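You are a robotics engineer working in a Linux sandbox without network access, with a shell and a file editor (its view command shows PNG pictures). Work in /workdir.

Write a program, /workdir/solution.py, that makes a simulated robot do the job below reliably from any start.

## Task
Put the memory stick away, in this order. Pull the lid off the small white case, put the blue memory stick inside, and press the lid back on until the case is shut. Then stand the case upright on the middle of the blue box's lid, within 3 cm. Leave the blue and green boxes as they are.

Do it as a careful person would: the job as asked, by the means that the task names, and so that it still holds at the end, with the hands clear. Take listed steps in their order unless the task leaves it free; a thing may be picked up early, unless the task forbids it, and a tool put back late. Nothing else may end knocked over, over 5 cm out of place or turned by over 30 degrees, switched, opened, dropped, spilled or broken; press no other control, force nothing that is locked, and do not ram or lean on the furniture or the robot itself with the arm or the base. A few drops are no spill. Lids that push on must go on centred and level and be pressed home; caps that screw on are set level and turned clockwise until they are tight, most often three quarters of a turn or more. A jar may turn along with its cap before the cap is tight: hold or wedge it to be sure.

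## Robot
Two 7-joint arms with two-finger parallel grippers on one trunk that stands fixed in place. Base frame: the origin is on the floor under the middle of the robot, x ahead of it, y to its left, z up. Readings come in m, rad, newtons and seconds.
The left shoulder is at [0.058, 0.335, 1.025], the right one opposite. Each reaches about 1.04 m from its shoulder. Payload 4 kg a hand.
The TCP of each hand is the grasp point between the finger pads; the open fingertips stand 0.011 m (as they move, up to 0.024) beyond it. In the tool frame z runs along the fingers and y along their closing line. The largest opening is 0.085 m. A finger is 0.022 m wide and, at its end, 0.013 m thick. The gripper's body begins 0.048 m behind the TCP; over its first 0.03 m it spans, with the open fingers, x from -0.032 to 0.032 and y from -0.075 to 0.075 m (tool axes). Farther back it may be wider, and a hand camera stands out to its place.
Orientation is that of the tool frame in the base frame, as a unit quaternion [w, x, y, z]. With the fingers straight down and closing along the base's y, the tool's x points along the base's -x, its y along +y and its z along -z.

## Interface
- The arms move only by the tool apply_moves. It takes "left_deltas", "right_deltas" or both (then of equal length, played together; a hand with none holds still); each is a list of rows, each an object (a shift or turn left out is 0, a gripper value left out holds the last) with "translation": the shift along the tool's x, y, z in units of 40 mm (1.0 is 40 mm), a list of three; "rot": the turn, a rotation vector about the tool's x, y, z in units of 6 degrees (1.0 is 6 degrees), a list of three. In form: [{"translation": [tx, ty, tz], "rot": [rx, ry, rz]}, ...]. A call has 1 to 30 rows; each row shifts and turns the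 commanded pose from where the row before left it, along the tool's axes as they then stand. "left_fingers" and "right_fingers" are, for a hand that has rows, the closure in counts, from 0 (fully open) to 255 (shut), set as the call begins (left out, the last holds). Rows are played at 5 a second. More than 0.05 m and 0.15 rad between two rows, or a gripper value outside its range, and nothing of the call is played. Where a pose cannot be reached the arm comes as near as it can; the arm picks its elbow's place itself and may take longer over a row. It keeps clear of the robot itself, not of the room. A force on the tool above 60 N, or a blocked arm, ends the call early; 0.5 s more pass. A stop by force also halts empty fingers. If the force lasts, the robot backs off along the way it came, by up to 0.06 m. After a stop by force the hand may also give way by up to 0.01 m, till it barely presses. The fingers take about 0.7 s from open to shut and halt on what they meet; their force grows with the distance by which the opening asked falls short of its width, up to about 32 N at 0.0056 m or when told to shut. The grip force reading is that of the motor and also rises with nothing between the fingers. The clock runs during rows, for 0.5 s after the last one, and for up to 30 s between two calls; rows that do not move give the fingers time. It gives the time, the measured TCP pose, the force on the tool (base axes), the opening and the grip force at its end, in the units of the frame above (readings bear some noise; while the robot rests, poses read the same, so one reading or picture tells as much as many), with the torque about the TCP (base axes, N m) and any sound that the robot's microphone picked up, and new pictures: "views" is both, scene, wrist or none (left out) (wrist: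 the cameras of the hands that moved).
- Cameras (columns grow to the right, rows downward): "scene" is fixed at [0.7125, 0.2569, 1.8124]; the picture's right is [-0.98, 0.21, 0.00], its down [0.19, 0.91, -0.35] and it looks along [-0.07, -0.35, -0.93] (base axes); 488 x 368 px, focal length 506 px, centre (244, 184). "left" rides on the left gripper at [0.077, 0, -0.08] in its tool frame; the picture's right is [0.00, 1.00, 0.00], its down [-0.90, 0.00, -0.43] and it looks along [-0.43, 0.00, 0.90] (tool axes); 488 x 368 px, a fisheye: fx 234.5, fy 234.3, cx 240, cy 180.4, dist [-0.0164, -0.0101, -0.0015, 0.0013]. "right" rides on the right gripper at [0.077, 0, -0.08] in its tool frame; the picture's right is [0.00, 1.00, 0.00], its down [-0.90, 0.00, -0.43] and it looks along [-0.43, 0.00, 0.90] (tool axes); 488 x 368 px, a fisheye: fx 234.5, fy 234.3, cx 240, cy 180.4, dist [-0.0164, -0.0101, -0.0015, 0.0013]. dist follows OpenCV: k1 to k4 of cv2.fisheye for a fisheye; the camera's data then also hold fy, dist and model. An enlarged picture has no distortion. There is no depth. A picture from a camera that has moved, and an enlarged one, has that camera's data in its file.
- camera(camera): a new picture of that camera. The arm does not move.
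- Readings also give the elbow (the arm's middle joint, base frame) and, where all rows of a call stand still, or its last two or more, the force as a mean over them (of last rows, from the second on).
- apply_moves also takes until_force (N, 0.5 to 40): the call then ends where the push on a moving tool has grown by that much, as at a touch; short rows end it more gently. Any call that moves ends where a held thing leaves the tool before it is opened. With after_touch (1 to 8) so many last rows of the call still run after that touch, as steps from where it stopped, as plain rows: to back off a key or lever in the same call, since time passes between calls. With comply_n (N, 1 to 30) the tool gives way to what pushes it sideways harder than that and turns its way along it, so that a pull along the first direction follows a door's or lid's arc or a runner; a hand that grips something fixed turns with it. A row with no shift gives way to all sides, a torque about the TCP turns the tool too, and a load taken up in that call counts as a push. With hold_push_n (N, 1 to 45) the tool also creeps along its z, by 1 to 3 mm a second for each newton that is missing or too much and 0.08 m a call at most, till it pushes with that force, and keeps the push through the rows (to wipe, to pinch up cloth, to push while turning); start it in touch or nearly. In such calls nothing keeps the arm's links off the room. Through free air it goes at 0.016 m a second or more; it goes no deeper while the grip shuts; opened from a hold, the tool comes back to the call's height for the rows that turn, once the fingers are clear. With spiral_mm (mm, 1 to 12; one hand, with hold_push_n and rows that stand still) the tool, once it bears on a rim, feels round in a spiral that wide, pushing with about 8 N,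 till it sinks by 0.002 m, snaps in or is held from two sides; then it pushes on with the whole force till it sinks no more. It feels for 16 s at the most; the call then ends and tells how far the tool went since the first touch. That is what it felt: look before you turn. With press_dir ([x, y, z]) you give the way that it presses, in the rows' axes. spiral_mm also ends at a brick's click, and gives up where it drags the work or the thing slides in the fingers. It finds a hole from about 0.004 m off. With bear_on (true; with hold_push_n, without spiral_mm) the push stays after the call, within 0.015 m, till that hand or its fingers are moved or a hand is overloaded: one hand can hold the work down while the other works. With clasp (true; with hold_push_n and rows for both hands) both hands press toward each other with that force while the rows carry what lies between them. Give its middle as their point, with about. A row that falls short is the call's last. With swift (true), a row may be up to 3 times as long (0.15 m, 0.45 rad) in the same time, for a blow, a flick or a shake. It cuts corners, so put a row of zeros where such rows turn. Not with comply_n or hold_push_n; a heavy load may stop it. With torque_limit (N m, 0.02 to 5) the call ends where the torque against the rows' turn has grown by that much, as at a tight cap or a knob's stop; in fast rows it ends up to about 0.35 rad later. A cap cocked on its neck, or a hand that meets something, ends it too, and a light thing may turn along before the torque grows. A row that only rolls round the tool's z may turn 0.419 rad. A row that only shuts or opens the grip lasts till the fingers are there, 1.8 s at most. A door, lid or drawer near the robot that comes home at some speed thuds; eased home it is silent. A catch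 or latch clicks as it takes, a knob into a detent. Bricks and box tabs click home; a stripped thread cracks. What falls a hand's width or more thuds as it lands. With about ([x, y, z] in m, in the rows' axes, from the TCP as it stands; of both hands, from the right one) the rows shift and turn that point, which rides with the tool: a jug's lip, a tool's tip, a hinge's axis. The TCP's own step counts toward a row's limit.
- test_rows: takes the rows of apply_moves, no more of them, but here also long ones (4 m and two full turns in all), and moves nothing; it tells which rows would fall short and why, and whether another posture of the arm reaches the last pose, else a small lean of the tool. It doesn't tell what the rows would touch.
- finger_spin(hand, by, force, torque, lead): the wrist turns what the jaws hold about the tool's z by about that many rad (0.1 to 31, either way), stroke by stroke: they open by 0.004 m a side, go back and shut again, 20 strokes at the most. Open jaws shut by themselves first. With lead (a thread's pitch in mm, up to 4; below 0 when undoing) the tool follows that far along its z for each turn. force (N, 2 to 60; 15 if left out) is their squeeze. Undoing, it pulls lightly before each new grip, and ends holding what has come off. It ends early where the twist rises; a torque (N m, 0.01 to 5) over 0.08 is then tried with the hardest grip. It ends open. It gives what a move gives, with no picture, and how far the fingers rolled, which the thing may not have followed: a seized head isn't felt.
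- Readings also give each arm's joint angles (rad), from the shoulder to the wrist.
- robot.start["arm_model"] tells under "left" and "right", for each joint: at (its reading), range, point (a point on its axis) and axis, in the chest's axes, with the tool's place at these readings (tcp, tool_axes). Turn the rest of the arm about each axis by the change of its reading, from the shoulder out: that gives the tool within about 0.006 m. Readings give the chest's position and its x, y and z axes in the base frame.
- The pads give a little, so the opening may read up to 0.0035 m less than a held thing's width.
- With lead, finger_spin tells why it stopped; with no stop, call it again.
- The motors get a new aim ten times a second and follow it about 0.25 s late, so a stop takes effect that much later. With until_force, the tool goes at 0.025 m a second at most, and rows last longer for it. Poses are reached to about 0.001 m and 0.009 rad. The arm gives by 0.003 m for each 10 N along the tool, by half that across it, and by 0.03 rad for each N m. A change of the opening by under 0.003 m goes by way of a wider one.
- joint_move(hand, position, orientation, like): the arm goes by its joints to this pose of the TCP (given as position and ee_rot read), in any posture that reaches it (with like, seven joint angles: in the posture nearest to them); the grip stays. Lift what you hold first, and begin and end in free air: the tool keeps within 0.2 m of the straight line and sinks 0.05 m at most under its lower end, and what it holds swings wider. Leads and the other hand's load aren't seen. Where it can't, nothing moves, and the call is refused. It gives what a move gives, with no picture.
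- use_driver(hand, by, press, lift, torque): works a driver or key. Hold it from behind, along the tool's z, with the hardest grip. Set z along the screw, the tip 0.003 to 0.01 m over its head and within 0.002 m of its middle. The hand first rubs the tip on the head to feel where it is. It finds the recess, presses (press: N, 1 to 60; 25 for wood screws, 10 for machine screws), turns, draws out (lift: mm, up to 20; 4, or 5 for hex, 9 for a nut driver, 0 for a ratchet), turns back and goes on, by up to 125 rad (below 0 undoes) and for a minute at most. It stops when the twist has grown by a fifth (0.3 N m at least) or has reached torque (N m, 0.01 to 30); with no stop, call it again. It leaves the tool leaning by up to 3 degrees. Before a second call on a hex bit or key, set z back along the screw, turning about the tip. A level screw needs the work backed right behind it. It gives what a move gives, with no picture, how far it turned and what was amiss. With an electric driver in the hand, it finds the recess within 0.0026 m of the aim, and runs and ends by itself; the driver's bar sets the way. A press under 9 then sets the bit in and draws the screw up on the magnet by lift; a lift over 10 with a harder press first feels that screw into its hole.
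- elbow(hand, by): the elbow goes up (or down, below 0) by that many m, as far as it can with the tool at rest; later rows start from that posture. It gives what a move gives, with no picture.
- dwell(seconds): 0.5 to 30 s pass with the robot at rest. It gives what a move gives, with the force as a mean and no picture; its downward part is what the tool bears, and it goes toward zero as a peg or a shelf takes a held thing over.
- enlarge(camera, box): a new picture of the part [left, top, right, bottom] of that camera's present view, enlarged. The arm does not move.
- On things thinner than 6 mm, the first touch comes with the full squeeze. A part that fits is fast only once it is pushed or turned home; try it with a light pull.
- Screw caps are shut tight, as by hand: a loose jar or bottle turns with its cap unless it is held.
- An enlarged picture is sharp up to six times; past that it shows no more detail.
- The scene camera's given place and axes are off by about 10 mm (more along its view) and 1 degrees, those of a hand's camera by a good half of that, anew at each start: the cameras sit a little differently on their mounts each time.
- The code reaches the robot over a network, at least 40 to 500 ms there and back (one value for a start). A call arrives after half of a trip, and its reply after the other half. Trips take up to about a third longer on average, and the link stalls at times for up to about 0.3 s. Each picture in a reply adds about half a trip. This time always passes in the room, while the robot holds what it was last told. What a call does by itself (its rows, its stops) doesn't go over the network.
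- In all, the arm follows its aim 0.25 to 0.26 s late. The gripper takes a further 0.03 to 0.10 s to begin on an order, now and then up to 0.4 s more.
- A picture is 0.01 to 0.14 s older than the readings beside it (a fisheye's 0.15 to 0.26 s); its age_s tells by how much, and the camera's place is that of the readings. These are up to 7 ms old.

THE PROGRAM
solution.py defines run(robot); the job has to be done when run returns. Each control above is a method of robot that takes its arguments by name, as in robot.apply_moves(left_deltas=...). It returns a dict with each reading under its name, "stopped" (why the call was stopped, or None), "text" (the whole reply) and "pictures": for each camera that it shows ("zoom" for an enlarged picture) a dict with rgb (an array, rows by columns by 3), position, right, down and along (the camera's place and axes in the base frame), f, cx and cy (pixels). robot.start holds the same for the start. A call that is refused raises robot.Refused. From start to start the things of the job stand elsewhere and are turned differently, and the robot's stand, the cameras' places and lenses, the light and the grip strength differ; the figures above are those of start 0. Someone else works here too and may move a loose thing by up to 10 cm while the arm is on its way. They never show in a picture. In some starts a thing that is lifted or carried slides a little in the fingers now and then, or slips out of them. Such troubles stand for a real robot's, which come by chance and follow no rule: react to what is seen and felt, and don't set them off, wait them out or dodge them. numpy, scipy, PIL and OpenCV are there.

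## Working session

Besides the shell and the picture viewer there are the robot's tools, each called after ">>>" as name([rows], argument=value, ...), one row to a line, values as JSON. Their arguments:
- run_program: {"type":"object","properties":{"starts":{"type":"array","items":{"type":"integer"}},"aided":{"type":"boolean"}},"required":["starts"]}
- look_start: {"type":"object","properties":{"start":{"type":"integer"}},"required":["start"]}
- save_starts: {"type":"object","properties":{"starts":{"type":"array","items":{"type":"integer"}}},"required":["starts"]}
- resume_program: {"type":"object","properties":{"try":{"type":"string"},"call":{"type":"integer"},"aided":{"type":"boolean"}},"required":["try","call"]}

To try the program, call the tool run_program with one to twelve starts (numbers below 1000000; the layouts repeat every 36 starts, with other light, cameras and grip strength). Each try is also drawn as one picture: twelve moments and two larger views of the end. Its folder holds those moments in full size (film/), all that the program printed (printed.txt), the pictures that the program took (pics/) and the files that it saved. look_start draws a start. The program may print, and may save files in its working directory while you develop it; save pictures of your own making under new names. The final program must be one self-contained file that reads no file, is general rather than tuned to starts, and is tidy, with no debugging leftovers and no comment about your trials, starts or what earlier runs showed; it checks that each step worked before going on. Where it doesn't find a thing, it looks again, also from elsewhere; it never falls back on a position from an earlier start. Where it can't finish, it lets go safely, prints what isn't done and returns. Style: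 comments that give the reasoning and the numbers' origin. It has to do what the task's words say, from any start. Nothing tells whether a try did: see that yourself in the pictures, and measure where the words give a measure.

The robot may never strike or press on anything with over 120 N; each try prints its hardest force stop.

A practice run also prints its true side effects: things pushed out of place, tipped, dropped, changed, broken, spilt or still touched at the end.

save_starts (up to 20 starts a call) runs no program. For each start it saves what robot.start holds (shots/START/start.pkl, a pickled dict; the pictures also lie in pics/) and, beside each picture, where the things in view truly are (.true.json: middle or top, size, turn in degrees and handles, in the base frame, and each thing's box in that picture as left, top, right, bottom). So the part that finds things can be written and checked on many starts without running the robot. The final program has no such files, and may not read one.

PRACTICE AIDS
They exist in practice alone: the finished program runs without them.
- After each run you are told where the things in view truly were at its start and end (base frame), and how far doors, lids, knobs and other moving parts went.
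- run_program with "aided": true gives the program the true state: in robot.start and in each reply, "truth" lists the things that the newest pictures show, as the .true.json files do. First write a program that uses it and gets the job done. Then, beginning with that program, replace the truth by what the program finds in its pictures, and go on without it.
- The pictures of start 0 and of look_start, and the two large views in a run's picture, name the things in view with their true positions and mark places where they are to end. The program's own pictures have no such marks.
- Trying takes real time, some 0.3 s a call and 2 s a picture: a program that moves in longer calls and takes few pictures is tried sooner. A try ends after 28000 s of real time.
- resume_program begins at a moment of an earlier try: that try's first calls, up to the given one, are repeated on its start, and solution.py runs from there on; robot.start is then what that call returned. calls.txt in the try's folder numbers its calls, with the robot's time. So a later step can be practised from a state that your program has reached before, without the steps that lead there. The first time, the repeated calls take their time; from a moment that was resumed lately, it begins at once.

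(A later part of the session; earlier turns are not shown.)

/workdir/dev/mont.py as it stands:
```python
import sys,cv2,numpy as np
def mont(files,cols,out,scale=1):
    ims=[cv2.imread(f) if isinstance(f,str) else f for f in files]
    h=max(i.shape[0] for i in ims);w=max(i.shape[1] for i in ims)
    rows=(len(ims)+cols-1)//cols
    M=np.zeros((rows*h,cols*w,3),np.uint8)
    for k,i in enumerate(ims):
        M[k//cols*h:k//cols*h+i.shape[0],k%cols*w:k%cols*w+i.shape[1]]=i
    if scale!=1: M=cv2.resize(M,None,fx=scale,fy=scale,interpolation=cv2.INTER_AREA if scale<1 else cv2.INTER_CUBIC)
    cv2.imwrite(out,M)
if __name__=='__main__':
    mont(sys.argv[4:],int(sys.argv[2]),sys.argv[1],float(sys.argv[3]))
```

```bash
cd /workdir; for d in $(ls -d runs/* | tail -12); do echo "== $d"; grep -E 'SETBACK|MOVED|refused|LET GO|Error|^press|^seat|^insert|^stick grip|^spot|^\{.small|^\{.usb|(pre|far|open|filled) (left|right).*shift ([1-9][0-9]|[3-9])|stick scene.*shift [1-9]' $d/printed.txt | cut -c1-260; done
```

```text
== runs/010_start0
spot [0.59  0.05  0.785] 109.99999999999999
SETBACK no route heard: popheard: snapheard: pop 
{'small case': {'name': 'small case', 'centre': [0.58, 0.076, 0.82], 'size': [0.048, 0.034, 0.071], 'yaw': 110.0, 'tilt': 0, 'foot_top_z': [0.785, 0.856]}, 'usb stick': {'name': 'usb stick', 'centre': [0.625, 0.15, 0.789], 'size': [0.058, 0.018, 0.009], 'yaw':
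== runs/010_start1
spot [ 0.63  -0.01   0.785] 95.0
stick grip right 0.01 0.0 [ 0.7 -0.5  0.1]
insert az 90.0 0.020347737540361312
seat [0.0004     0.0005     0.00364793] [ 1.4 -1.   0.1]
press [0.0004     0.0002     0.00234793] [-0.1  0.  -0.3] heard: snapheard: pop
== runs/010_start11
spot [0.57  0.07  0.785] 109.99999999999999
SETBACK no route  heard: pop
{'small case': {'name': 'small case', 'centre': [0.571, 0.07, 0.82], 'size': [0.048, 0.034, 0.071], 'yaw': 110.0, 'tilt': 0, 'foot_top_z': [0.785, 0.856]}, 'usb stick': {'name': 'usb stick', 'centre': [0.667, 0.032, 0.789], 'size': [0.058, 0.018, 0.009], 'yaw'
== runs/010_start12
spot [0.55  0.09  0.785] 109.99999999999999
stick grip right -0.021 0.018 [-0.2 -0.2  0.6]
insert az 100.0 0.019684501737213197
seat [-0.0008     -0.0006      0.00244793] [-0.6  0.1  0.6]
press [-0.0009      0.          0.00124793] [-0.7 -0.5  0.9] heard: snap
== runs/010_start15
spot [0.57  0.07  0.785] 109.99999999999999
LET GO
IndexError: list index out of range
== runs/010_start17
spot [0.61  0.03  0.785] 109.99999999999999
SETBACK no route  heard: pop
{'small case': {'name': 'small case', 'centre': [0.609, 0.03, 0.82], 'size': [0.048, 0.034, 0.071], 'yaw': 110.0, 'tilt': 0, 'foot_top_z': [0.785, 0.856]}, 'usb stick': {'name': 'usb stick', 'centre': [0.754, -0.144, 0.789], 'size': [0.058, 0.018, 0.009], 'yaw
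== runs/010_start19
spot [ 0.63  -0.01   0.785] 109.99999999999999
SETBACK no route  heard: pop
{'small case': {'name': 'small case', 'centre': [0.63, -0.008, 0.82], 'size': [0.048, 0.034, 0.071], 'yaw': 110.0, 'tilt': 0, 'foot_top_z': [0.785, 0.856]}, 'usb stick': {'name': 'usb stick', 'centre': [0.575, 0.093, 0.789], 'size': [0.058, 0.018, 0.009], 'yaw
== runs/010_start24
spot [0.61  0.03  0.785] 109.99999999999999
LET GO
stick grip left 0.01 0.0001 [-0.8  0.9  3.3]
insert az -29.999999999999996 0.02990283592940427
seat [-0.0002      0.          0.00104793] [0.4 0.4 0.2]
press [ 0.00000000e+00  2.00000000e-04 -5.20737985e-05] [ 1.5  0.9 -2. ] heard: snap
== runs/010_start27
spot [0.59  0.05  0.785] 109.99999999999999
SETBACK no route  heard: pop
{'small case': {'name': 'small case', 'centre': [0.59, 0.049, 0.82], 'size': [0.048, 0.034, 0.071], 'yaw': 110.0, 'tilt': 0, 'foot_top_z': [0.785, 0.856]}, 'usb stick': {'name': 'usb stick', 'centre': [0.635, 0.227, 0.789], 'size': [0.058, 0.018, 0.009], 'yaw'
== runs/010_start32
spot [0.59  0.05  0.785] 109.99999999999999
stick grip right -0.021 0.0181 [ 0.  -0.6 -0.5]
insert az 100.0 0.01837623359569384
SETBACK the right arm stopped: stopped in row 30 (right hand): the held thing left the tool; the commanded pose is now the measured one  heard: pop
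{'small case': {'name': 'small case', 'centre': [0.59, 0.05, 0.821], 'size': [0.048, 0.034, 0.071], 'yaw': 111.0, 'tilt': 0, 'foot_top_z': [0.785, 0.856]}, 'usb stick': {'name': 'usb stick', 'centre': [0.477, 0.077, 0.814], 'size': [0.058, 0.018, 0.009], 'yaw'
== runs/010_start35
spot [0.61  0.03  0.785] 109.99999999999999
LET GO
stick grip right -0.021 0.0183 [ 0.5 -0.4 -0.2]
insert az 29.999999999999996 0.029690543647887875
seat [ 0.0002     -0.001       0.00264793] [1.  1.6 0. ]
press [ 0.0014     -0.0007      0.00114793] [-0.9  1.9  0.6] heard: snap
== runs/010_start4
spot [0.59  0.05  0.785] 109.99999999999999
stick grip right -0.021 0.0179 [ 0.1 -0.1 -0.3]
insert az 100.0 0.018836240089914334
seat [-0.0014     -0.0002      0.00194793] [0.  0.1 0.3]
press [-0.0009      0.          0.00064793] [-0.6  0.4  1.2] heard: snap
```

```bash
cd /workdir; ls runs/010_start0; cat > dev/views.py <<'E'
import pickle,sys,cv2,numpy as np
sys.path.insert(0,'/workdir/dev')
from mont import mont
def load(run): return pickle.load(open(f'/workdir/runs/{run}/views.pkl','rb'))
def get(run,tag,k=0):
    v=[x for x in load(run) if x[0]==tag]
    return (list(v[k][1].values())[0],v[k][2]) if v else (None,None)
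def lab(im,t):
    im=np.ascontiguousarray(im[...,::-1]); cv2.putText(im,t,(4,16),0,.55,(0,0,255),2); return im
E
python3 - <<'E'
import sys; sys.path.insert(0,'/workdir/dev')
from views import *
ims=[]
for r,t in [('010_start0','case-held:left:zoom'),('010_start0','case-set:left:full'),('010_start0','lid-gripped:left:full'),('010_start0','case-open:left:full'),('010_start32','setback:scene:full'),('010_start4','stick-above:left:full'),('010_start4','stick-above:right:full'),('010_start4','stick-held:right:zoom')]:
    ims.append(lab(get(r,t)[0]['rgb'],r[4:]+t))
ims=[cv2.resize(i,(int(368*i.shape[1]/i.shape[0]),368)) for i in ims]
mont(ims,4,'/workdir/dev/m1.png',.75)
E
```

```text
calls.txt
film
film.png
pics
printed.txt
solution.py
views.pkl
```

View /workdir/dev/m1.png

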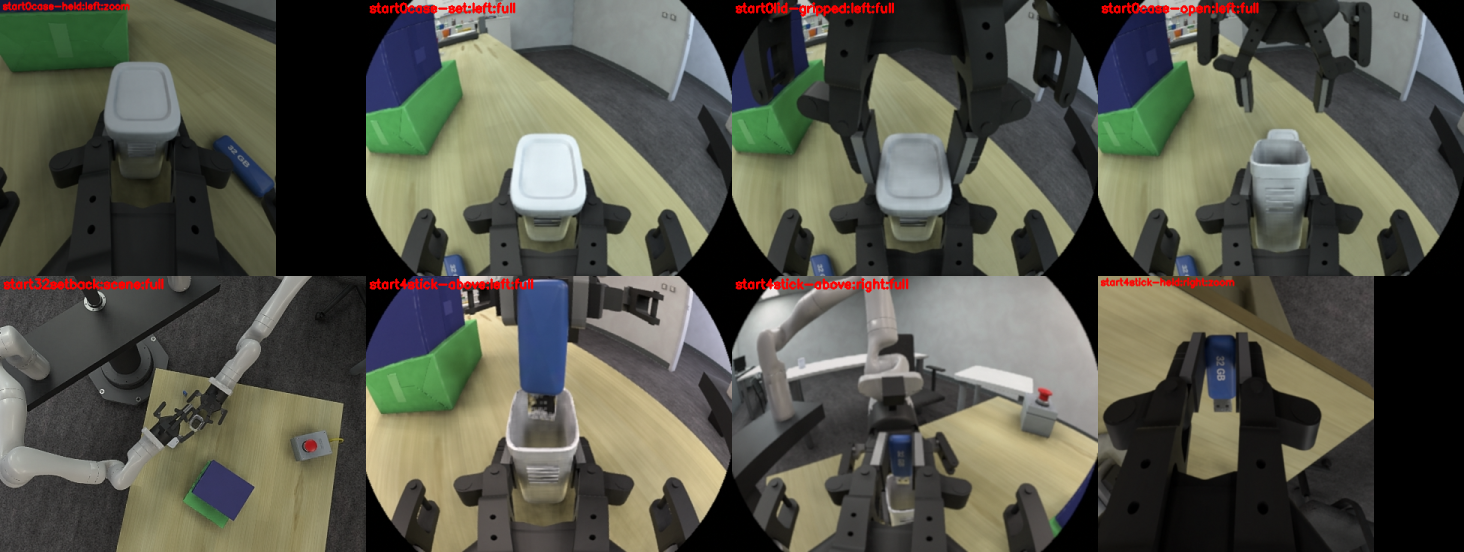

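```bash
cd /workdir; python3 - <<'E'
import sys; sys.path.insert(0,'/workdir/dev')
from views import *
for r in ['010_start27','010_start19']:
    last=None
    for tag,p,t in load(r):
        c=t['usb stick']['centre']
        if c!=last: print(r,tag,c); last=c
ims=[]
for r in ['010_start1','010_start24','010_start35']:
  for t in ['case-far:left:zoom','case-pre:left:zoom','lid-c1:right:zoom','lid-above:right:zoom','lid-above:left:zoom','case-open:left:zoom','stick-pre:%s:zoom'%('left' if r[-2:]=='24' else 'right'),'blue-above:left:zoom']:
    ims.append(lab(cv2.resize(get(r,t)[0]['rgb'],(240,240),interpolation=cv2.INTER_AREA),r[9:]+t[:-5]))
mont(ims,8,'/workdir/dev/m1.png',1)
E
```

```text
010_start27 start [0.634, 0.23, 0.789]
010_start27 case-held:left:full [0.635, 0.227, 0.789]
010_start19 start [0.574, 0.092, 0.789]
010_start19 setback:scene:full [0.575, 0.093, 0.789]
```

View /workdir/dev/m1.png

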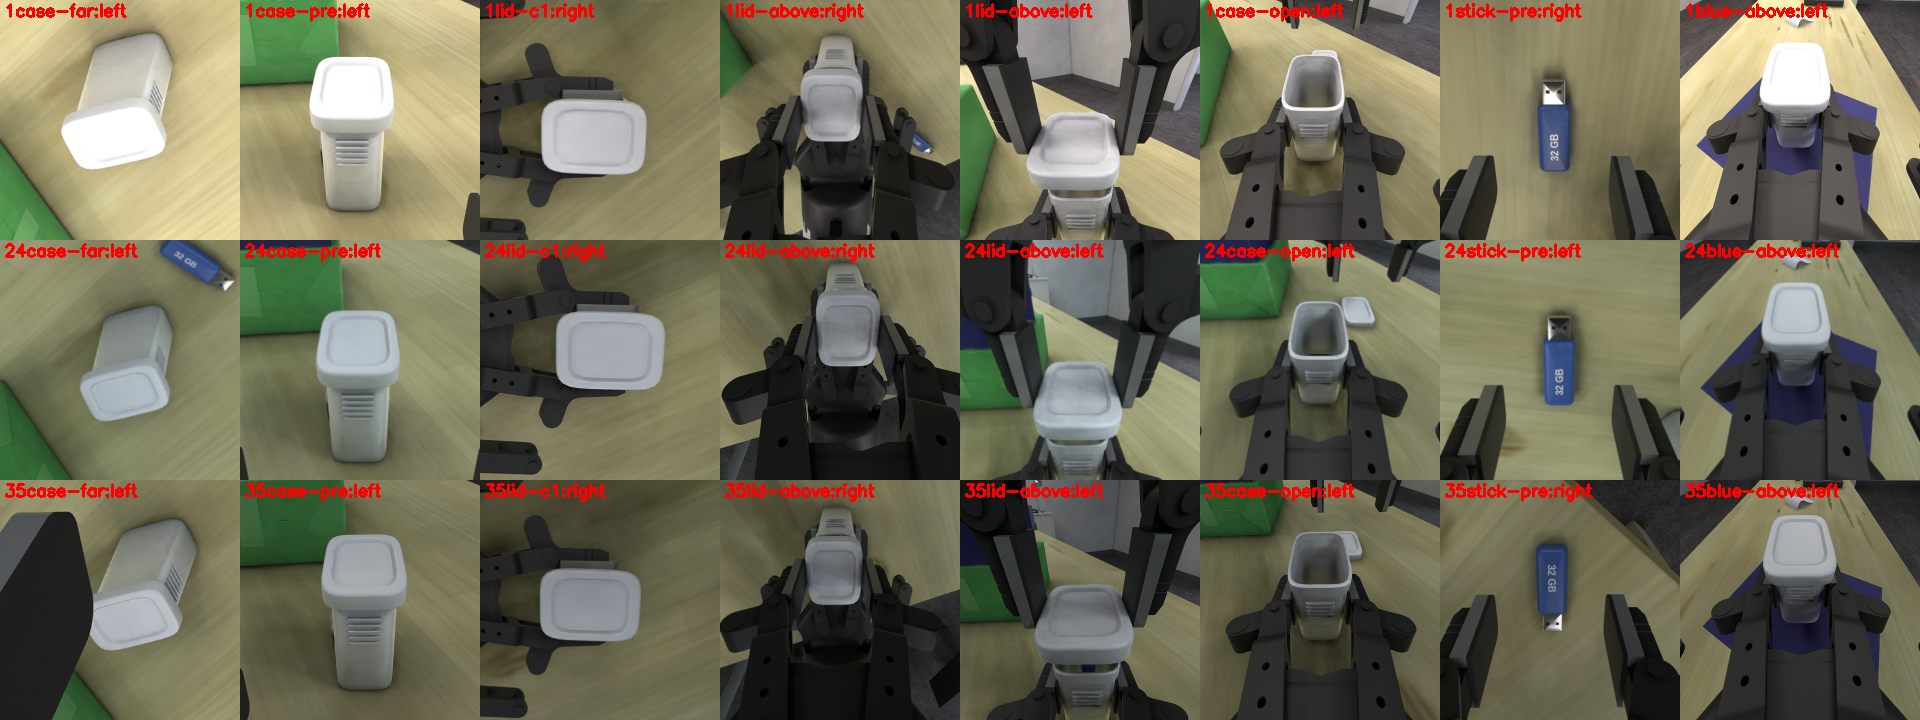

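```bash
cd /workdir; ls; ls src dev runs | head -80; cat src/a_head.py src/b_geom.py
```

```text
dev
pics
runs
shots
solution.py
src
start0
dev:
e1.py
e2.py
e3.py
e4.py
hm.py
job1.py
lib0.py
m1.png
m2.png
map.py
mont.py
t_geom.py
tab.py
truth_eyes.py
util.py
views.py

runs:
002_start1
004_start6
005_start6
006_start6
007_start6
008_start6
009_start6
010_start0
010_start1
010_start11
010_start12
010_start15
010_start17
010_start19
010_start24
010_start27
010_start32
010_start35
010_start4

src:
a_head.py
b_geom.py
d_arm.py
"""Put the memory stick into the white case, shut the case and stand it on the blue box.

The left hand holds the case from the side, on the table, at a spot that both arms reach.
The right hand pulls the lid off and lays it down, lowers the stick in, and presses the lid
back on. The left hand then stands the case on the blue box. Every grasp follows a fresh
look, and every step is checked by sight, touch or sound.

Lengths are in metres, angles in radians, forces in newtons. A pose is a 4x4 matrix in the
base frame.
"""
import functools
import itertools

import cv2
import numpy as np
from scipy.spatial.transform import Rotation


# ---------------------------------------------------------------------------- the things
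# A thing's frame has its origin in the middle of its underside, x along its length (for the
# stick: toward the plug) and z up. Sizes are those of the things themselves.
SIZE = {'case': (0.054, 0.037, 0.071),      # over the collar; the body is 48 x 34 mm
        'lid': (0.058, 0.041, 0.010),
        'stick': (0.058, 0.018, 0.009),     # 44 mm of blue body and 14 mm of plug
        'blue': (0.122, 0.152, 0.112),      # the blue box with its lid
        'green': (0.165, 0.165, 0.079),
        'button': (0.160, 0.160, 0.115)}    # room for the stop button's box at any turn
CASE_BODY = (0.048, 0.034)
LID_SEAT = 0.065                            # underside of the shut lid above the case's foot
SHUT_HEIGHT = LID_SEAT + SIZE['lid'][2]


class Setback(Exception):
    """A step did not work; the job looks at everything anew and goes on from there."""


# ---------------------------------------------------------------------------- poses
UP = np.array([0.0, 0.0, 1.0])
inverse = np.linalg.inv


def pose(position=(0, 0, 0), turn=(0, 0, 0)):
    """The pose with that position and that rotation vector."""
    T = np.eye(4)
    T[:3, :3] = cv2.Rodrigues(np.array(turn, float))[0]
    T[:3, 3] = position
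    return T


def standing(position, yaw):
    return pose(position, yaw * UP)


def pointing(position, azimuth, pitch=np.pi / 2):
    """A tool pose with the fingers `pitch` below level and the camera toward `azimuth`."""
    return standing(position, azimuth) @ pose(turn=(0, np.pi / 2 - pitch, 0)).T @ pose(turn=(np.pi, 0, 0))


def moved(T, shift):
    return pose(shift) @ T


def placed(T, points):
    return np.asarray(points) @ T[:3, :3].T + T[:3, 3]


def turn_of(T):
    return Rotation.from_matrix(T[:3, :3]).as_rotvec()


def bearing(vector):
    return np.arctan2(vector[1], vector[0])


def wrapped(angle):
    return (angle + np.pi) % (2 * np.pi) - np.pi


def distance(A, B):
    return np.linalg.norm(A[:3, 3] - B[:3, 3])


def between(A, B, step, turn):
    """Poses from A (left out) to B, at most `step` and `turn` apart."""
    rotation = turn_of(inverse(A) @ B)
    count = max(1, int(np.ceil(max(distance(A, B) / step, np.linalg.norm(rotation) / turn))))
    return [moved(A @ pose(turn=rotation * s), (B[:3, 3] - A[:3, 3]) * s)
            for s in np.arange(1, count + 1) / count]


def divided(start, path, step, turn):
    return [T for A, B in zip([start] + path, path) for T in between(A, B, step, turn)]


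# ---------------------------------------------------------------------------- clearance
def fingertip(opening):
    """How far the tips stand beyond the TCP: on their 57 mm links, 11 mm open to 24 mm shut."""
    return 0.024 - 0.057 + np.sqrt(0.057 ** 2 - (opening / 2 - 0.005) ** 2)


def hand_boxes(opening):
    """The hand as boxes (low corner, high corner) in the tool frame; the two pads come first.

    Pads and body follow the data sheet; links, wrist and camera are sized from pictures.
    """
    tip, half = fingertip(opening), opening / 2
    pads = [((-0.011, half, tip - 0.040), (0.011, half + 0.013, tip)),
            ((-0.011, -half - 0.013, tip - 0.040), (0.011, -half, tip))]
    return np.array(pads + [
        ((-0.014, -half - 0.033, tip - 0.066), (0.014, -half, tip - 0.040)),    # knuckles
        ((-0.014, half, tip - 0.066), (0.014, half + 0.033, tip - 0.040)),
        ((-0.020, -half - 0.012, -0.070), (0.020, half + 0.012, tip - 0.052)),  # inner links
        ((-0.014, -0.075, -0.095), (0.014, 0.075, -0.040)),                     # outer links
        ((-0.032, -0.040, -0.090), (0.032, 0.040, -0.048)),                     # palm
        ((-0.040, -0.040, -0.150), (0.040, 0.040, -0.090)),
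        ((-0.046, -0.046, -0.350), (0.046, 0.046, -0.150)),                     # wrist
        ((0.030, -0.016, -0.110), (0.092, 0.016, -0.072)),                      # camera
        ((0.040, -0.046, -0.175), (0.070, 0.046, -0.140))])                     # sensor bar


def thing_box(name):
    x, y, z = SIZE[name]
    return np.array([(-x / 2, -y / 2, 0), (x / 2, y / 2, z)])


def skin(box, spacing=0.014):
    """Points all over a box's faces."""
    axes = [np.linspace(a, b, int(np.ceil((b - a) / spacing)) + 1) for a, b in zip(*box)]
    grid = np.stack(np.meshgrid(*axes), -1).reshape(-1, 3)
    return grid[((grid == box[0]) | (grid == box[1])).any(axis=1)]


@functools.lru_cache(maxsize=None)
def hand_skin(opening_mm):
    """Points on the hand, and how many of the first belong to the pads."""
    parts = [skin(box) for box in hand_boxes(opening_mm / 1000)]
    return np.vstack(parts), len(parts[0]) + len(parts[1])


def gap(points, obstacles):
    """The least distance from the points to any (pose, box); below 0 inside one."""
    least = 1.0
    for T, (low, high) in obstacles:
        outside = np.abs((points - T[:3, 3]) @ T[:3, :3] - (low + high) / 2) - (high - low) / 2
        near = outside[outside.max(axis=1) < least]
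        if len(near):
            lengths = np.linalg.norm(np.maximum(near, 0), axis=1) + np.minimum(near.max(axis=1), 0)
            least = min(least, lengths.min())
    return least
```

```bash
cd /workdir; cat src/d_arm.py; cat dev/truth_eyes.py
```

```text
# ---------------------------------------------------------------------------- the arms
ROW_SHIFT, ROW_TURN = 0.040, np.radians(6)  # the units of a row
WIDE_OPEN = 0.085
WRIST_TO_TCP = 0.310                        # from the arm model: joint 6 to the TCP
ARM_SPAN = (0.29, 0.715)                    # shoulder to wrist: links of 0.42 and 0.31 m, elbow bent
TWIST_LIMIT = np.radians(160)               # joint 7 ends at 175 degrees


class Arm:
    """One arm: what it last read, what it was last told, and what it holds."""

    def __init__(self, robot, side):
        self.robot, self.side = robot, side
        self.shoulder = np.array([0.058, 0.335 if side == 'left' else -0.335, 1.025])
        self.load = None                    # (name, the thing's pose in the tool frame)
        self.heard = ''
        self.read(robot.start)
        self.aim = self.pose                # rows count from the commanded pose
        self.first_pose, self.first_joints = self.pose, self.joints

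    def read(self, reply):
        w, x, y, z = reply[self.side + '_ee_rot']
        self.pose = pose(reply[self.side + '_position'], Rotation.from_quat([x, y, z, w]).as_rotvec())
        self.opening = reply[self.side + '_opening']
        self.force = np.array(reply[self.side + '_wrist_force'])
        self.elbow = np.array(reply[self.side + '_elbow'])
        self.joints = reply[self.side + '_joint angles']
        self.heard += ' '.join(line for line in reply['text'].splitlines() if line.startswith('heard'))

    @staticmethod
    def rows(start, poses):
        steps = [inverse(A) @ B for A, B in zip([start] + poses, poses)]
        return [{'translation': (S[:3, 3] / ROW_SHIFT).tolist(), 'rot': (turn_of(S) / ROW_TURN).tolist()}
                for S in steps]

    def play(self, poses, opening=None, **options):
        """Play one row per pose. Returns why the arm stopped early, or None."""
        if opening is not None:
            options[self.side + '_fingers'] = int(round(255 * max(0, 1 - opening / WIDE_OPEN)))
        for first in range(0, len(poses), 30):
            part = poses[first:first + 30]
            reply = self.robot.apply_moves(**{self.side + '_deltas': self.rows(self.aim, part)}, **options)
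            self.read(reply)
            self.aim = part[-1]
            stop = reply['stopped'] or ('out of reach' if 'out of reach' in reply['text'] else None)
            if stop:
                self.wait()
                self.aim = self.pose
                return stop
        return None

    def wait(self, seconds=0.5):
        self.read(self.robot.dwell(seconds=seconds))

    def follow(self, path, step=0.035, **options):
        """Go along the poses in free air and come to rest; a stop is a setback."""
        poses = divided(self.aim, path, step, min(0.13, 5 * step))
        stop = self.play(poses + poses[-1:] * 2, **options)
        if stop:
            raise Setback(f'the {self.side} arm stopped: {stop}')

    def feel(self, target, force, step=0.001):
        """Creep toward the target until the push grows by `force`. Tells whether it did."""
        stop = self.play(divided(self.aim, [target], step, 0.02), until_force=force)
        if stop and 'as much as was asked' not in stop:
            raise Setback(f'the {self.side} arm stopped: {stop}')
        return bool(stop)

    def fingers(self, opening):
        self.play([self.aim] * 2, opening)

    def can_follow(self, path):
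        rows = self.rows(self.aim, path)
        return 'fall short' not in self.robot.test_rows(**{self.side + '_deltas': rows})['text']

    def angles(self, T):
        """Split a tool pose into a twist about the vertical and a lean from straight down.

        The twist counts from the way the arm reaches. It is what joint 7 has to turn, so a
        path along which it changes evenly never crosses that joint's end.
        """
        axis = np.cross(-UP, T[:3, 2])
        lean = axis / max(np.linalg.norm(axis), 1e-9) * np.arccos(np.clip(-T[2, 2], -1, 1))
        azimuth = bearing((pose(turn=-lean) @ T)[:3, 0])
        outward = bearing(T[:3, 3] - self.shoulder)
        twist = wrapped(azimuth - outward)
        return twist, outward + twist, placed(standing((0, 0, 0), -azimuth), lean)

    def spare_reach(self, T):
        """How far inside the arm's span the pose lies; below 0 if it is out of reach."""
        span = np.linalg.norm(placed(T, (0, 0, -WRIST_TO_TCP)) - self.shoulder)
        if abs(self.angles(T)[0]) > TWIST_LIMIT:
            return -1.0
        return min(span - ARM_SPAN[0], ARM_SPAN[1] - span)

    def routes(self, goal):
        """Paths to the goal, the lowest first, so that a thing that slips does not fall far."""
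        start = self.aim
        (_, azimuth0, lean0), (_, azimuth1, lean1) = self.angles(start), self.angles(goal)

        def at(position, twisted, leaned):
            T = standing(position, azimuth0 + twisted * (azimuth1 - azimuth0))
            return T @ pose(turn=lean0 + leaned * (lean1 - lean0)) @ pose(turn=(np.pi, 0, 0))

        s = np.linspace(0, 1, 13)
        early, late = np.minimum(2 * s, 1), np.maximum(2 * s - 1, 0)
        # Twisting sweeps least room while the fingers point down.
        twist, lean = (early, late) if np.linalg.norm(lean0) < np.linalg.norm(lean1) else (late, early)
        timings = [(s, s, s), (s, twist, lean), (late, early, early), (early, late, late)]
        lower = min(start[2, 3], goal[2, 3])
        for rise, timing in itertools.product((0, 0.02, 0.04, 0.07, 0.1, 0.14, 0.18, 0.22, 0.26, 0.3), timings):
            a, b = (np.append(T[:2, 3], max(T[2, 3], lower + rise)) for T in (start, goal))
            yield [at(a + gone * (b - a), twisted, leaned) for gone, twisted, leaned in zip(*timing)] + [goal]

    def boxes(self, T=None, opening=None):
        """The hand and the forearm as obstacles for the other arm."""
        if T is not None:
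            return [(T, box) for box in hand_boxes(opening)]
        wrist = placed(self.pose, (0, 0, -WRIST_TO_TCP))
        along = self.elbow - wrist
        forearm = pointing(wrist, bearing(along), -np.arcsin(along[2] / np.linalg.norm(along)))
        return self.boxes(self.pose, self.opening) + [
            (forearm, np.array([(-0.05, -0.05, 0), (0.05, 0.05, np.linalg.norm(along))]))]


NAMES={'case':'small case','lid':'small case lid','stick':'usb stick','blue':'box lid'}
def _project(pic,P):
    P=np.asarray(P,float); d=P-pic['position']
    x=d@pic['right'];y=d@pic['down'];z=d@pic['along']
    if pic.get('model')=='fisheye':
        r=np.hypot(x,y)+1e-12; th=np.arctan2(r,z); k=pic['dist']
        td=th*(1+k[0]*th**2+k[1]*th**4+k[2]*th**6+k[3]*th**8)
        return np.stack([pic['cx']+pic['f']*td*x/r,pic['cy']+pic['fy']*td*y/r],-1)
    return np.stack([pic['cx']+pic['f']*x/z,pic['cy']+pic.get('fy',pic['f'])*y/z],-1)
class Eyes:
    def __init__(s,robot):
        s.robot=robot; s.at={}; s.table=0.785; s.tr={}; s.log=[]; s.note(robot.start,'start')
        c=s.at['case'][:3,3]
        s.outline=np.array([[-.345,-.075],[.16,.43],[1.0,-.41],[.495,-.915]])+c[:2]
        s.at['button']=standing(c+[.212,.233,0],1.2)
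        s.green0=s.at['blue']
        s.at['green']=standing(s.at['blue'][:3,3]+[.005,-.02,-.079],np.radians(113))
    def note(s,r,tag):
        import pickle
        for t in r.get('truth',[]):
            key=t['name']+('' if t['name']!='box' else str(t['size']))
            old=s.tr.get(key)
            if old is None and t['name']=='box': print(t)
            if old and key not in ('small case','small case lid','usb stick') and np.linalg.norm(np.subtract(old['centre'],t['centre']))>.003: print('MOVED',old,t)
            s.tr[key]=t
        for k,n in NAMES.items():
            if n in s.tr:
                t=s.tr[n]; c=np.array(t['centre']); c[2]=t['foot_top_z'][1]-SIZE[k][2] if k=='blue' else t['foot_top_z'][0]
                s.at[k]=standing(c,np.radians(t['yaw']))
        if 'lid' not in s.at: s.at['lid']=moved(s.at['case'],LID_SEAT*UP)
        s.log.append((tag,r.get('pictures'),dict(s.tr)))
    def dump(s):
        import pickle
        pickle.dump(s.log,open('views.pkl','wb'))
    def shoot(s,c,tag):
        r=s.robot.camera(camera=c); s.note(r,tag+':'+c+':full'); return r['pictures'][c]
    def look(s,name,c,tag=''):
        old=s.at[name]
        pic=s.shoot(c,name+tag)
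        P=placed(s.at[name],(0,0,SIZE[name][2]*(.7 if name!='blue' else 1)))
        u,v=_project(pic,P); half=np.clip(pic['f']*(.13 if name=='blue' else .06)/np.linalg.norm(P-pic['position']),30,130)
        u=np.clip(u,half,488-half); v=np.clip(v,half,368-half)
        r=s.robot.enlarge(camera=c,box=[int(x) for x in(u-half,v-half,u+half,v+half)]); s.note(r,name+tag+':'+c+':zoom')
        t=s.tr.get(NAMES[name],{})
        print(f"   look {name}{tag} {c}: {t.get('centre')} yaw {t.get('yaw')} tilt {t.get('tilt')} shift {distance(old,s.at[name])*1000:.0f}")
    def survey(s):
        s.shoot('scene','survey')
```

```bash
cd /workdir; cat dev/job1.py; cat dev/views.py dev/mont.py dev/util.py
```

```text
PITCH=np.radians(15)
def side_grip(yaw,back=0.008):
    return standing((0,0,0),yaw)@pointing((-back,0,0.037),0,PITCH)
def top_grip(x,yaw,width):
    return pointing((x,0,0.001+fingertip(width)),yaw)
class Job:
    def __init__(self,robot):
        self.robot=robot
        self.left,self.right=Arm(robot,'left'),Arm(robot,'right')
        self.eyes=Eyes(robot); self.at=self.eyes.at
    def other(self,arm): return self.right if arm is self.left else self.left
    def obstacles(self,arm,ignore=()):
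        held=arm.load[0] if arm.load else ()
        return [(T,thing_box(n)) for n,T in self.at.items() if n not in ignore and n not in held]+([] if 'arm' in ignore else self.other(arm).boxes())
    def clearance(self,T,opening,obstacles,load=None):
        points,pads=hand_skin(round(opening*1000))
        if load is not None: points=np.vstack([points,placed(load[1],skin(thing_box(load[0][0])))])
        points=placed(T,points)
        return min(gap(points,obstacles),points[pads:,2].min()-self.eyes.table)
    def travel(self,arm,goal,opening=None,ignore=()):
        obstacles=self.obstacles(arm,ignore); width=arm.opening if opening is None else opening
        room=lambda T:self.clearance(T,width,obstacles,arm.load)
        need=min(0.02,room(arm.aim)-.002,room(goal)-.002)
        for k,path in enumerate(arm.routes(goal)):
            if all(arm.spare_reach(T)>-0.01 for T in path[1:-1]) and all(room(T)>need for T in divided(arm.aim,path,0.02,0.15)):
                if arm.can_follow(path):
                    arm.follow(path,0.025 if arm.load else 0.035,opening=opening)
                    print(f"{arm.side} route {k} need {need*1000:.0f} err {np.round((arm.pose-arm.aim)[:3,3]*1000,1)} q {arm.joints}")
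                    return
                print('  refused',k,self.robot.test_rows(**{arm.side+'_deltas':arm.rows(arm.aim,path)})['text'][:200])
        raise Setback('no route')
    def inside(self,p):
        return cv2.pointPolygonTest(self.eyes.outline.astype(np.float32),(float(p[0]),float(p[1])),True)
    def spots(self,margin):
        return [np.array([x,y,self.eyes.table]) for x in np.arange(.35,.8,.02) for y in np.arange(-.25,.3,.02) if self.inside((x,y))>margin]
    def stick_grips(self,arm,obstacles):
        out=[]
        for k,g in enumerate((top_grip(-0.021,np.pi,.018),top_grip(0.010,0,.018))):
            T=self.at['stick']@g
            if min(arm.spare_reach(T),arm.spare_reach(moved(T,.05*UP)))>0 and min(self.clearance(moved(T,z*UP),.04,obstacles) for z in(0,.05))>.006: out.append(g)
        return out
    def take_case(self):
        arm=self.left
        for i in range(4):
            g=min((side_grip(a) for a in(0,np.pi)),key=lambda g:abs(wrapped(bearing((self.at['case']@g)[:3,2])+1)))
            T=self.at['case']@g; pre=moved(T@pose((0,0,-.07)),.01*UP); old=self.at['case']
            self.travel(arm,pre,WIDE_OPEN)
            self.eyes.look('case','left','-pre')
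            if distance(old,self.at['case'])<.012: break
        T=self.at['case']@g
        arm.follow([T],0.015); arm.fingers(0)
        print('case grip',arm.opening)
        self.eyes.look('case','left','-held')
        return g
    def work_spot(self,g):
        best=[]
        still=[(T,thing_box(n)) for n,T in self.at.items() if n not in('case','lid')]
        for p,az in itertools.product(self.spots(.07),np.radians([-85,-70,-55,-40])):
            L=pointing(p,az,PITCH); C=standing(p,az-bearing(g[:3,2])); L=C@g; R=pointing(p+.088*UP,az)
            if self.left.spare_reach(L)<.03 or self.right.spare_reach(moved(R,.05*UP))<.02: continue
            best.append((np.linalg.norm(p-self.at['case'][:3,3])+.05*abs(az+1.27)+2*max(0,.11-self.inside(p)),C,L,R))
        fall=None
        for cost,C,L,R in sorted(best,key=lambda b:b[0]):
            if gap(placed(C,skin(thing_box('case'))),still)<.04 or self.clearance(L,.034,still)<.012 or self.clearance(R,.065,still)<.025: continue
            fall=fall if fall is not None else (cost,C)
            if cost>fall[0]+.08: break
            ob=[o for o in still if o[0] is not self.at['stick']]+self.left.boxes(L,.034)+[(C,thing_box('case'))]
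            if self.stick_grips(self.right,ob): return C
        return fall[1]
    def run(self):
        L,R,E=self.left,self.right,self.eyes
        E.look('blue','scene'); E.look('case','scene'); E.look('stick','scene'); E.look('case','left','-far'); E.look('stick','right','-far')
        g=self.take_case()
        C=self.work_spot(g); print('spot',C[:3,3],np.degrees(bearing(C[:3,0])))
        L.load=(('case','lid'),inverse(g))
        L.follow([moved(L.aim,.015*UP)],.008)
        self.travel(L,moved(C@g,.015*UP))
        L.feel(moved(C@g,-.004*UP),2.5); L.load=None
        print('down',L.pose[:3,3],L.force)
        L.fingers(.045); L.fingers(0)
        E.look('case','left','-set'); E.look('case','scene','-set')
        C=self.at['case']; az=bearing(L.pose[:3,2]); top=placed(C,(0,0,SHUT_HEIGHT))
        self.travel(R,pointing(top+.13*UP-.03*np.array([np.cos(az+1.6),np.sin(az+1.6),0]),az+1.6,np.radians(80)),WIDE_OPEN); E.look('lid','right','-c1')
        self.travel(R,pointing(top+.05*UP,az)); E.look('lid','right','-c2')
        R.fingers(0); R.follow([pointing(top+.032*UP,az)],.01); R.feel(pointing(top+.015*UP,az),2.5); print('touch',R.pose[:3,3]-top,R.force)
        R.follow([pointing(top+.035*UP,az)],.01); R.fingers(.062)
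        seat=pointing(top+(.001+fingertip(.041)-.010)*UP,az)
        R.follow([seat],.008); R.fingers(0); print('lid grip',R.opening,R.force)
        E.look('lid','right','-gripped'); E.look('lid','left','-gripped')
        gl=inverse(self.at['lid'])@R.pose
        R.heard=''; R.follow([moved(seat,.022*UP)],.002); print('pull',R.heard,R.opening)
        R.load=(('lid',),inverse(gl)); E.look('lid','right','-off')
        ob=self.obstacles(R); cand=[]
        for p in self.spots(.06):
            T=standing(p,bearing(self.at['lid'][:3,0]))@gl
            if R.spare_reach(moved(T,.08*UP))>.02 and np.linalg.norm(p-self.at['stick'][:3,3])>.09 and self.clearance(T,.07,ob,R.load)>-.002 and self.clearance(moved(T,.025*UP),.07,ob,R.load)>.02 and gap(placed(T,hand_skin(70)[0]),ob)>.025:
                cand.append((distance(T,seat)+max(0,.1-self.inside(p)),T))
        T=min(cand,key=lambda c:c[0])[1]
        self.travel(R,moved(T,.015*UP)); R.feel(moved(T,-.004*UP),2); print('lid down',(R.pose-T)[:3,3],R.force); R.load=None; R.fingers(.062)
        R.follow([moved(R.aim,.05*UP)],.015)
        E.look('lid','right','-laid'); E.look('case','left','-open'); E.look('stick','scene')
        held=True
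        for i in range(5):
            ob=self.obstacles(R,('stick',)); gs=self.stick_grips(R,ob); A=R
            if not gs and held:
                L.fingers(WIDE_OPEN); L.follow([moved(L.aim@pose((0,0,-.07)),.01*UP)],.015); self.travel(L,L.first_pose); held=False; print('LET GO')
                continue
            if not gs:
                self.travel(R,R.first_pose); A=L; gs=self.stick_grips(L,self.obstacles(L,('stick',)))
            old=self.at['stick']; gk=gs[0]
            self.travel(A,moved(old@gk,.05*UP),.045); E.look('stick',A.side,'-pre')
            if distance(old,self.at['stick'])<.012: break
        T=self.at['stick']@gk
        A.follow([moved(T,.012*UP),T],.01); A.fingers(0); print('stick grip',A.side,gk[0,3],A.opening,A.force)
        A.load=(('stick',),inverse(gk)); A.follow([moved(T,.03*UP)],.01); E.look('stick',A.side,'-held')
        rim=placed(self.at['case'],(0,0,SIZE['case'][2])); ob=self.obstacles(A,('case',)); cand=[]
        for az2 in np.radians(np.arange(-100,101,10)):
            T=pointing(rim+.015*UP,az2,0)@pose((0,0,-.0205))
            if A.spare_reach(T)>.02: cand.append((min(gap(placed(T,hand_skin(35)[0]),ob),.03)-.005*abs(az2-bearing(rim-A.shoulder)),az2,T))
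        sc,az2,T=max(cand,key=lambda c:c[0]); print('insert az',np.degrees(az2),sc)
        self.travel(A,moved(T,.04*UP)); E.look('stick',A.side,'-above')
        if held: E.look('stick','left','-above')
        print('ins',A.feel(T,3,.004),A.force); A.load=None; A.fingers(.035)
        A.follow([moved(A.aim,.03*UP)],.01); E.look('case',A.side,'-filled'); E.look('stick','scene','-in')
        if A is L: self.travel(L,L.first_pose)
        if not held:
            if A is R: self.travel(R,R.first_pose)
            self.at.pop('stick'); self.take_case()
        az=bearing(L.pose[:3,2]); top=placed(self.at['case'],(0,0,SHUT_HEIGHT))
        self.travel(R,pointing(top+.06*UP,az)@pose((-.03,0,0)),WIDE_OPEN); E.look('case','right','-filled')
        for i in range(4):
            old=self.at['lid']; gl=min((top_grip(0,a,.041) for a in(0,np.pi)),key=lambda g:abs(wrapped(bearing((old@g)[:3,0])-az)))
            self.travel(R,moved(old@gl,.05*UP),.065); E.look('lid','right','-pre')
            if distance(old,self.at['lid'])<.012: break
        T=self.at['lid']@gl
        R.follow([moved(T,.015*UP),T],.01); R.fingers(0); print('lid grip',R.opening,R.force)
        R.load=(('lid',),inverse(gl)); R.follow([moved(T,.02*UP)],.01)
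        seat=pointing(top+(.001+fingertip(.041)-.010)*UP,az)
        self.travel(R,moved(seat,.018*UP)); E.look('lid','right','-above'); E.look('lid','left','-above')
        seat=moved(seat,np.append((self.at['case']-self.at['lid'])[:2,3],0))
        R.follow([moved(seat,.009*UP)],.005); R.heard=''
        R.feel(moved(seat,-.006*UP),3); print('seat',(R.pose-seat)[:3,3],R.force)
        R.feel(moved(seat,-.02*UP),14); print('press',(R.pose-seat)[:3,3],R.force,R.heard); R.load=None
        R.fingers(.062); R.follow([moved(R.aim,.04*UP)],.01); E.look('lid','left','-shut'); E.look('lid','right','-shut')
        self.travel(R,pointing((.35,-.28,1.12),0)); E.look('blue','scene'); E.look('blue','right')
        L.load=(('case','lid'),inverse(g:=inverse(self.at['case'])@L.pose))
        L.follow([moved(L.aim,.015*UP)],.008)
        for i in range(3):
            old=self.at['blue']; p=placed(old,(0,0,SIZE['blue'][2])); C=standing(p,np.radians(-40)-bearing(g[:3,2]))
            self.travel(L,moved(C@g,.018*UP),ignore=('stick',)); E.look('blue','left','-above'); E.look('blue','scene','-above')
            if distance(old,self.at['blue'])<.005: break
        E.look('case','left','-above')
        L.feel(moved(C@g,-.006*UP),2.5); print('on box',(L.pose-C@g)[:3,3],L.force); L.load=None
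        L.fingers(WIDE_OPEN); L.follow([moved(L.aim@pose((0,0,-.09)),.01*UP)],.015); E.look('case','left','-done')
def run(robot):
    job=Job(robot)
    try: job.run()
    except Setback as e:
        print('SETBACK',e,job.left.heard,job.right.heard)
        for i in range(2): job.eyes.shoot('scene','setback')
        print({k:v for k,v in job.eyes.tr.items() if k.startswith(('small','usb'))})
    finally: job.eyes.dump()
import pickle,sys,cv2,numpy as np
sys.path.insert(0,'/workdir/dev')
from mont import mont
def load(run): return pickle.load(open(f'/workdir/runs/{run}/views.pkl','rb'))
def get(run,tag,k=0):
    v=[x for x in load(run) if x[0]==tag]
    return (list(v[k][1].values())[0],v[k][2]) if v else (None,None)
def lab(im,t):
    im=np.ascontiguousarray(im[...,::-1]); cv2.putText(im,t,(4,16),0,.55,(0,0,255),2); return im
import sys,cv2,numpy as np
def mont(files,cols,out,scale=1):
    ims=[cv2.imread(f) if isinstance(f,str) else f for f in files]
    h=max(i.shape[0] for i in ims);w=max(i.shape[1] for i in ims)
    rows=(len(ims)+cols-1)//cols
    M=np.zeros((rows*h,cols*w,3),np.uint8)
    for k,i in enumerate(ims):
        M[k//cols*h:k//cols*h+i.shape[0],k%cols*w:k%cols*w+i.shape[1]]=i
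    if scale!=1: M=cv2.resize(M,None,fx=scale,fy=scale,interpolation=cv2.INTER_AREA if scale<1 else cv2.INTER_CUBIC)
    cv2.imwrite(out,M)
if __name__=='__main__':
    mont(sys.argv[4:],int(sys.argv[2]),sys.argv[1],float(sys.argv[3]))
import json,numpy as np,cv2,glob,pickle
def loadpic(png):
    p=json.load(open(png[:-4]+'.json'))
    for k in('position','right','down','along','dist'):
        if k in p: p[k]=np.array(p[k],float)
    p['rgb']=cv2.imread(png)[...,::-1].copy()
    return p
```

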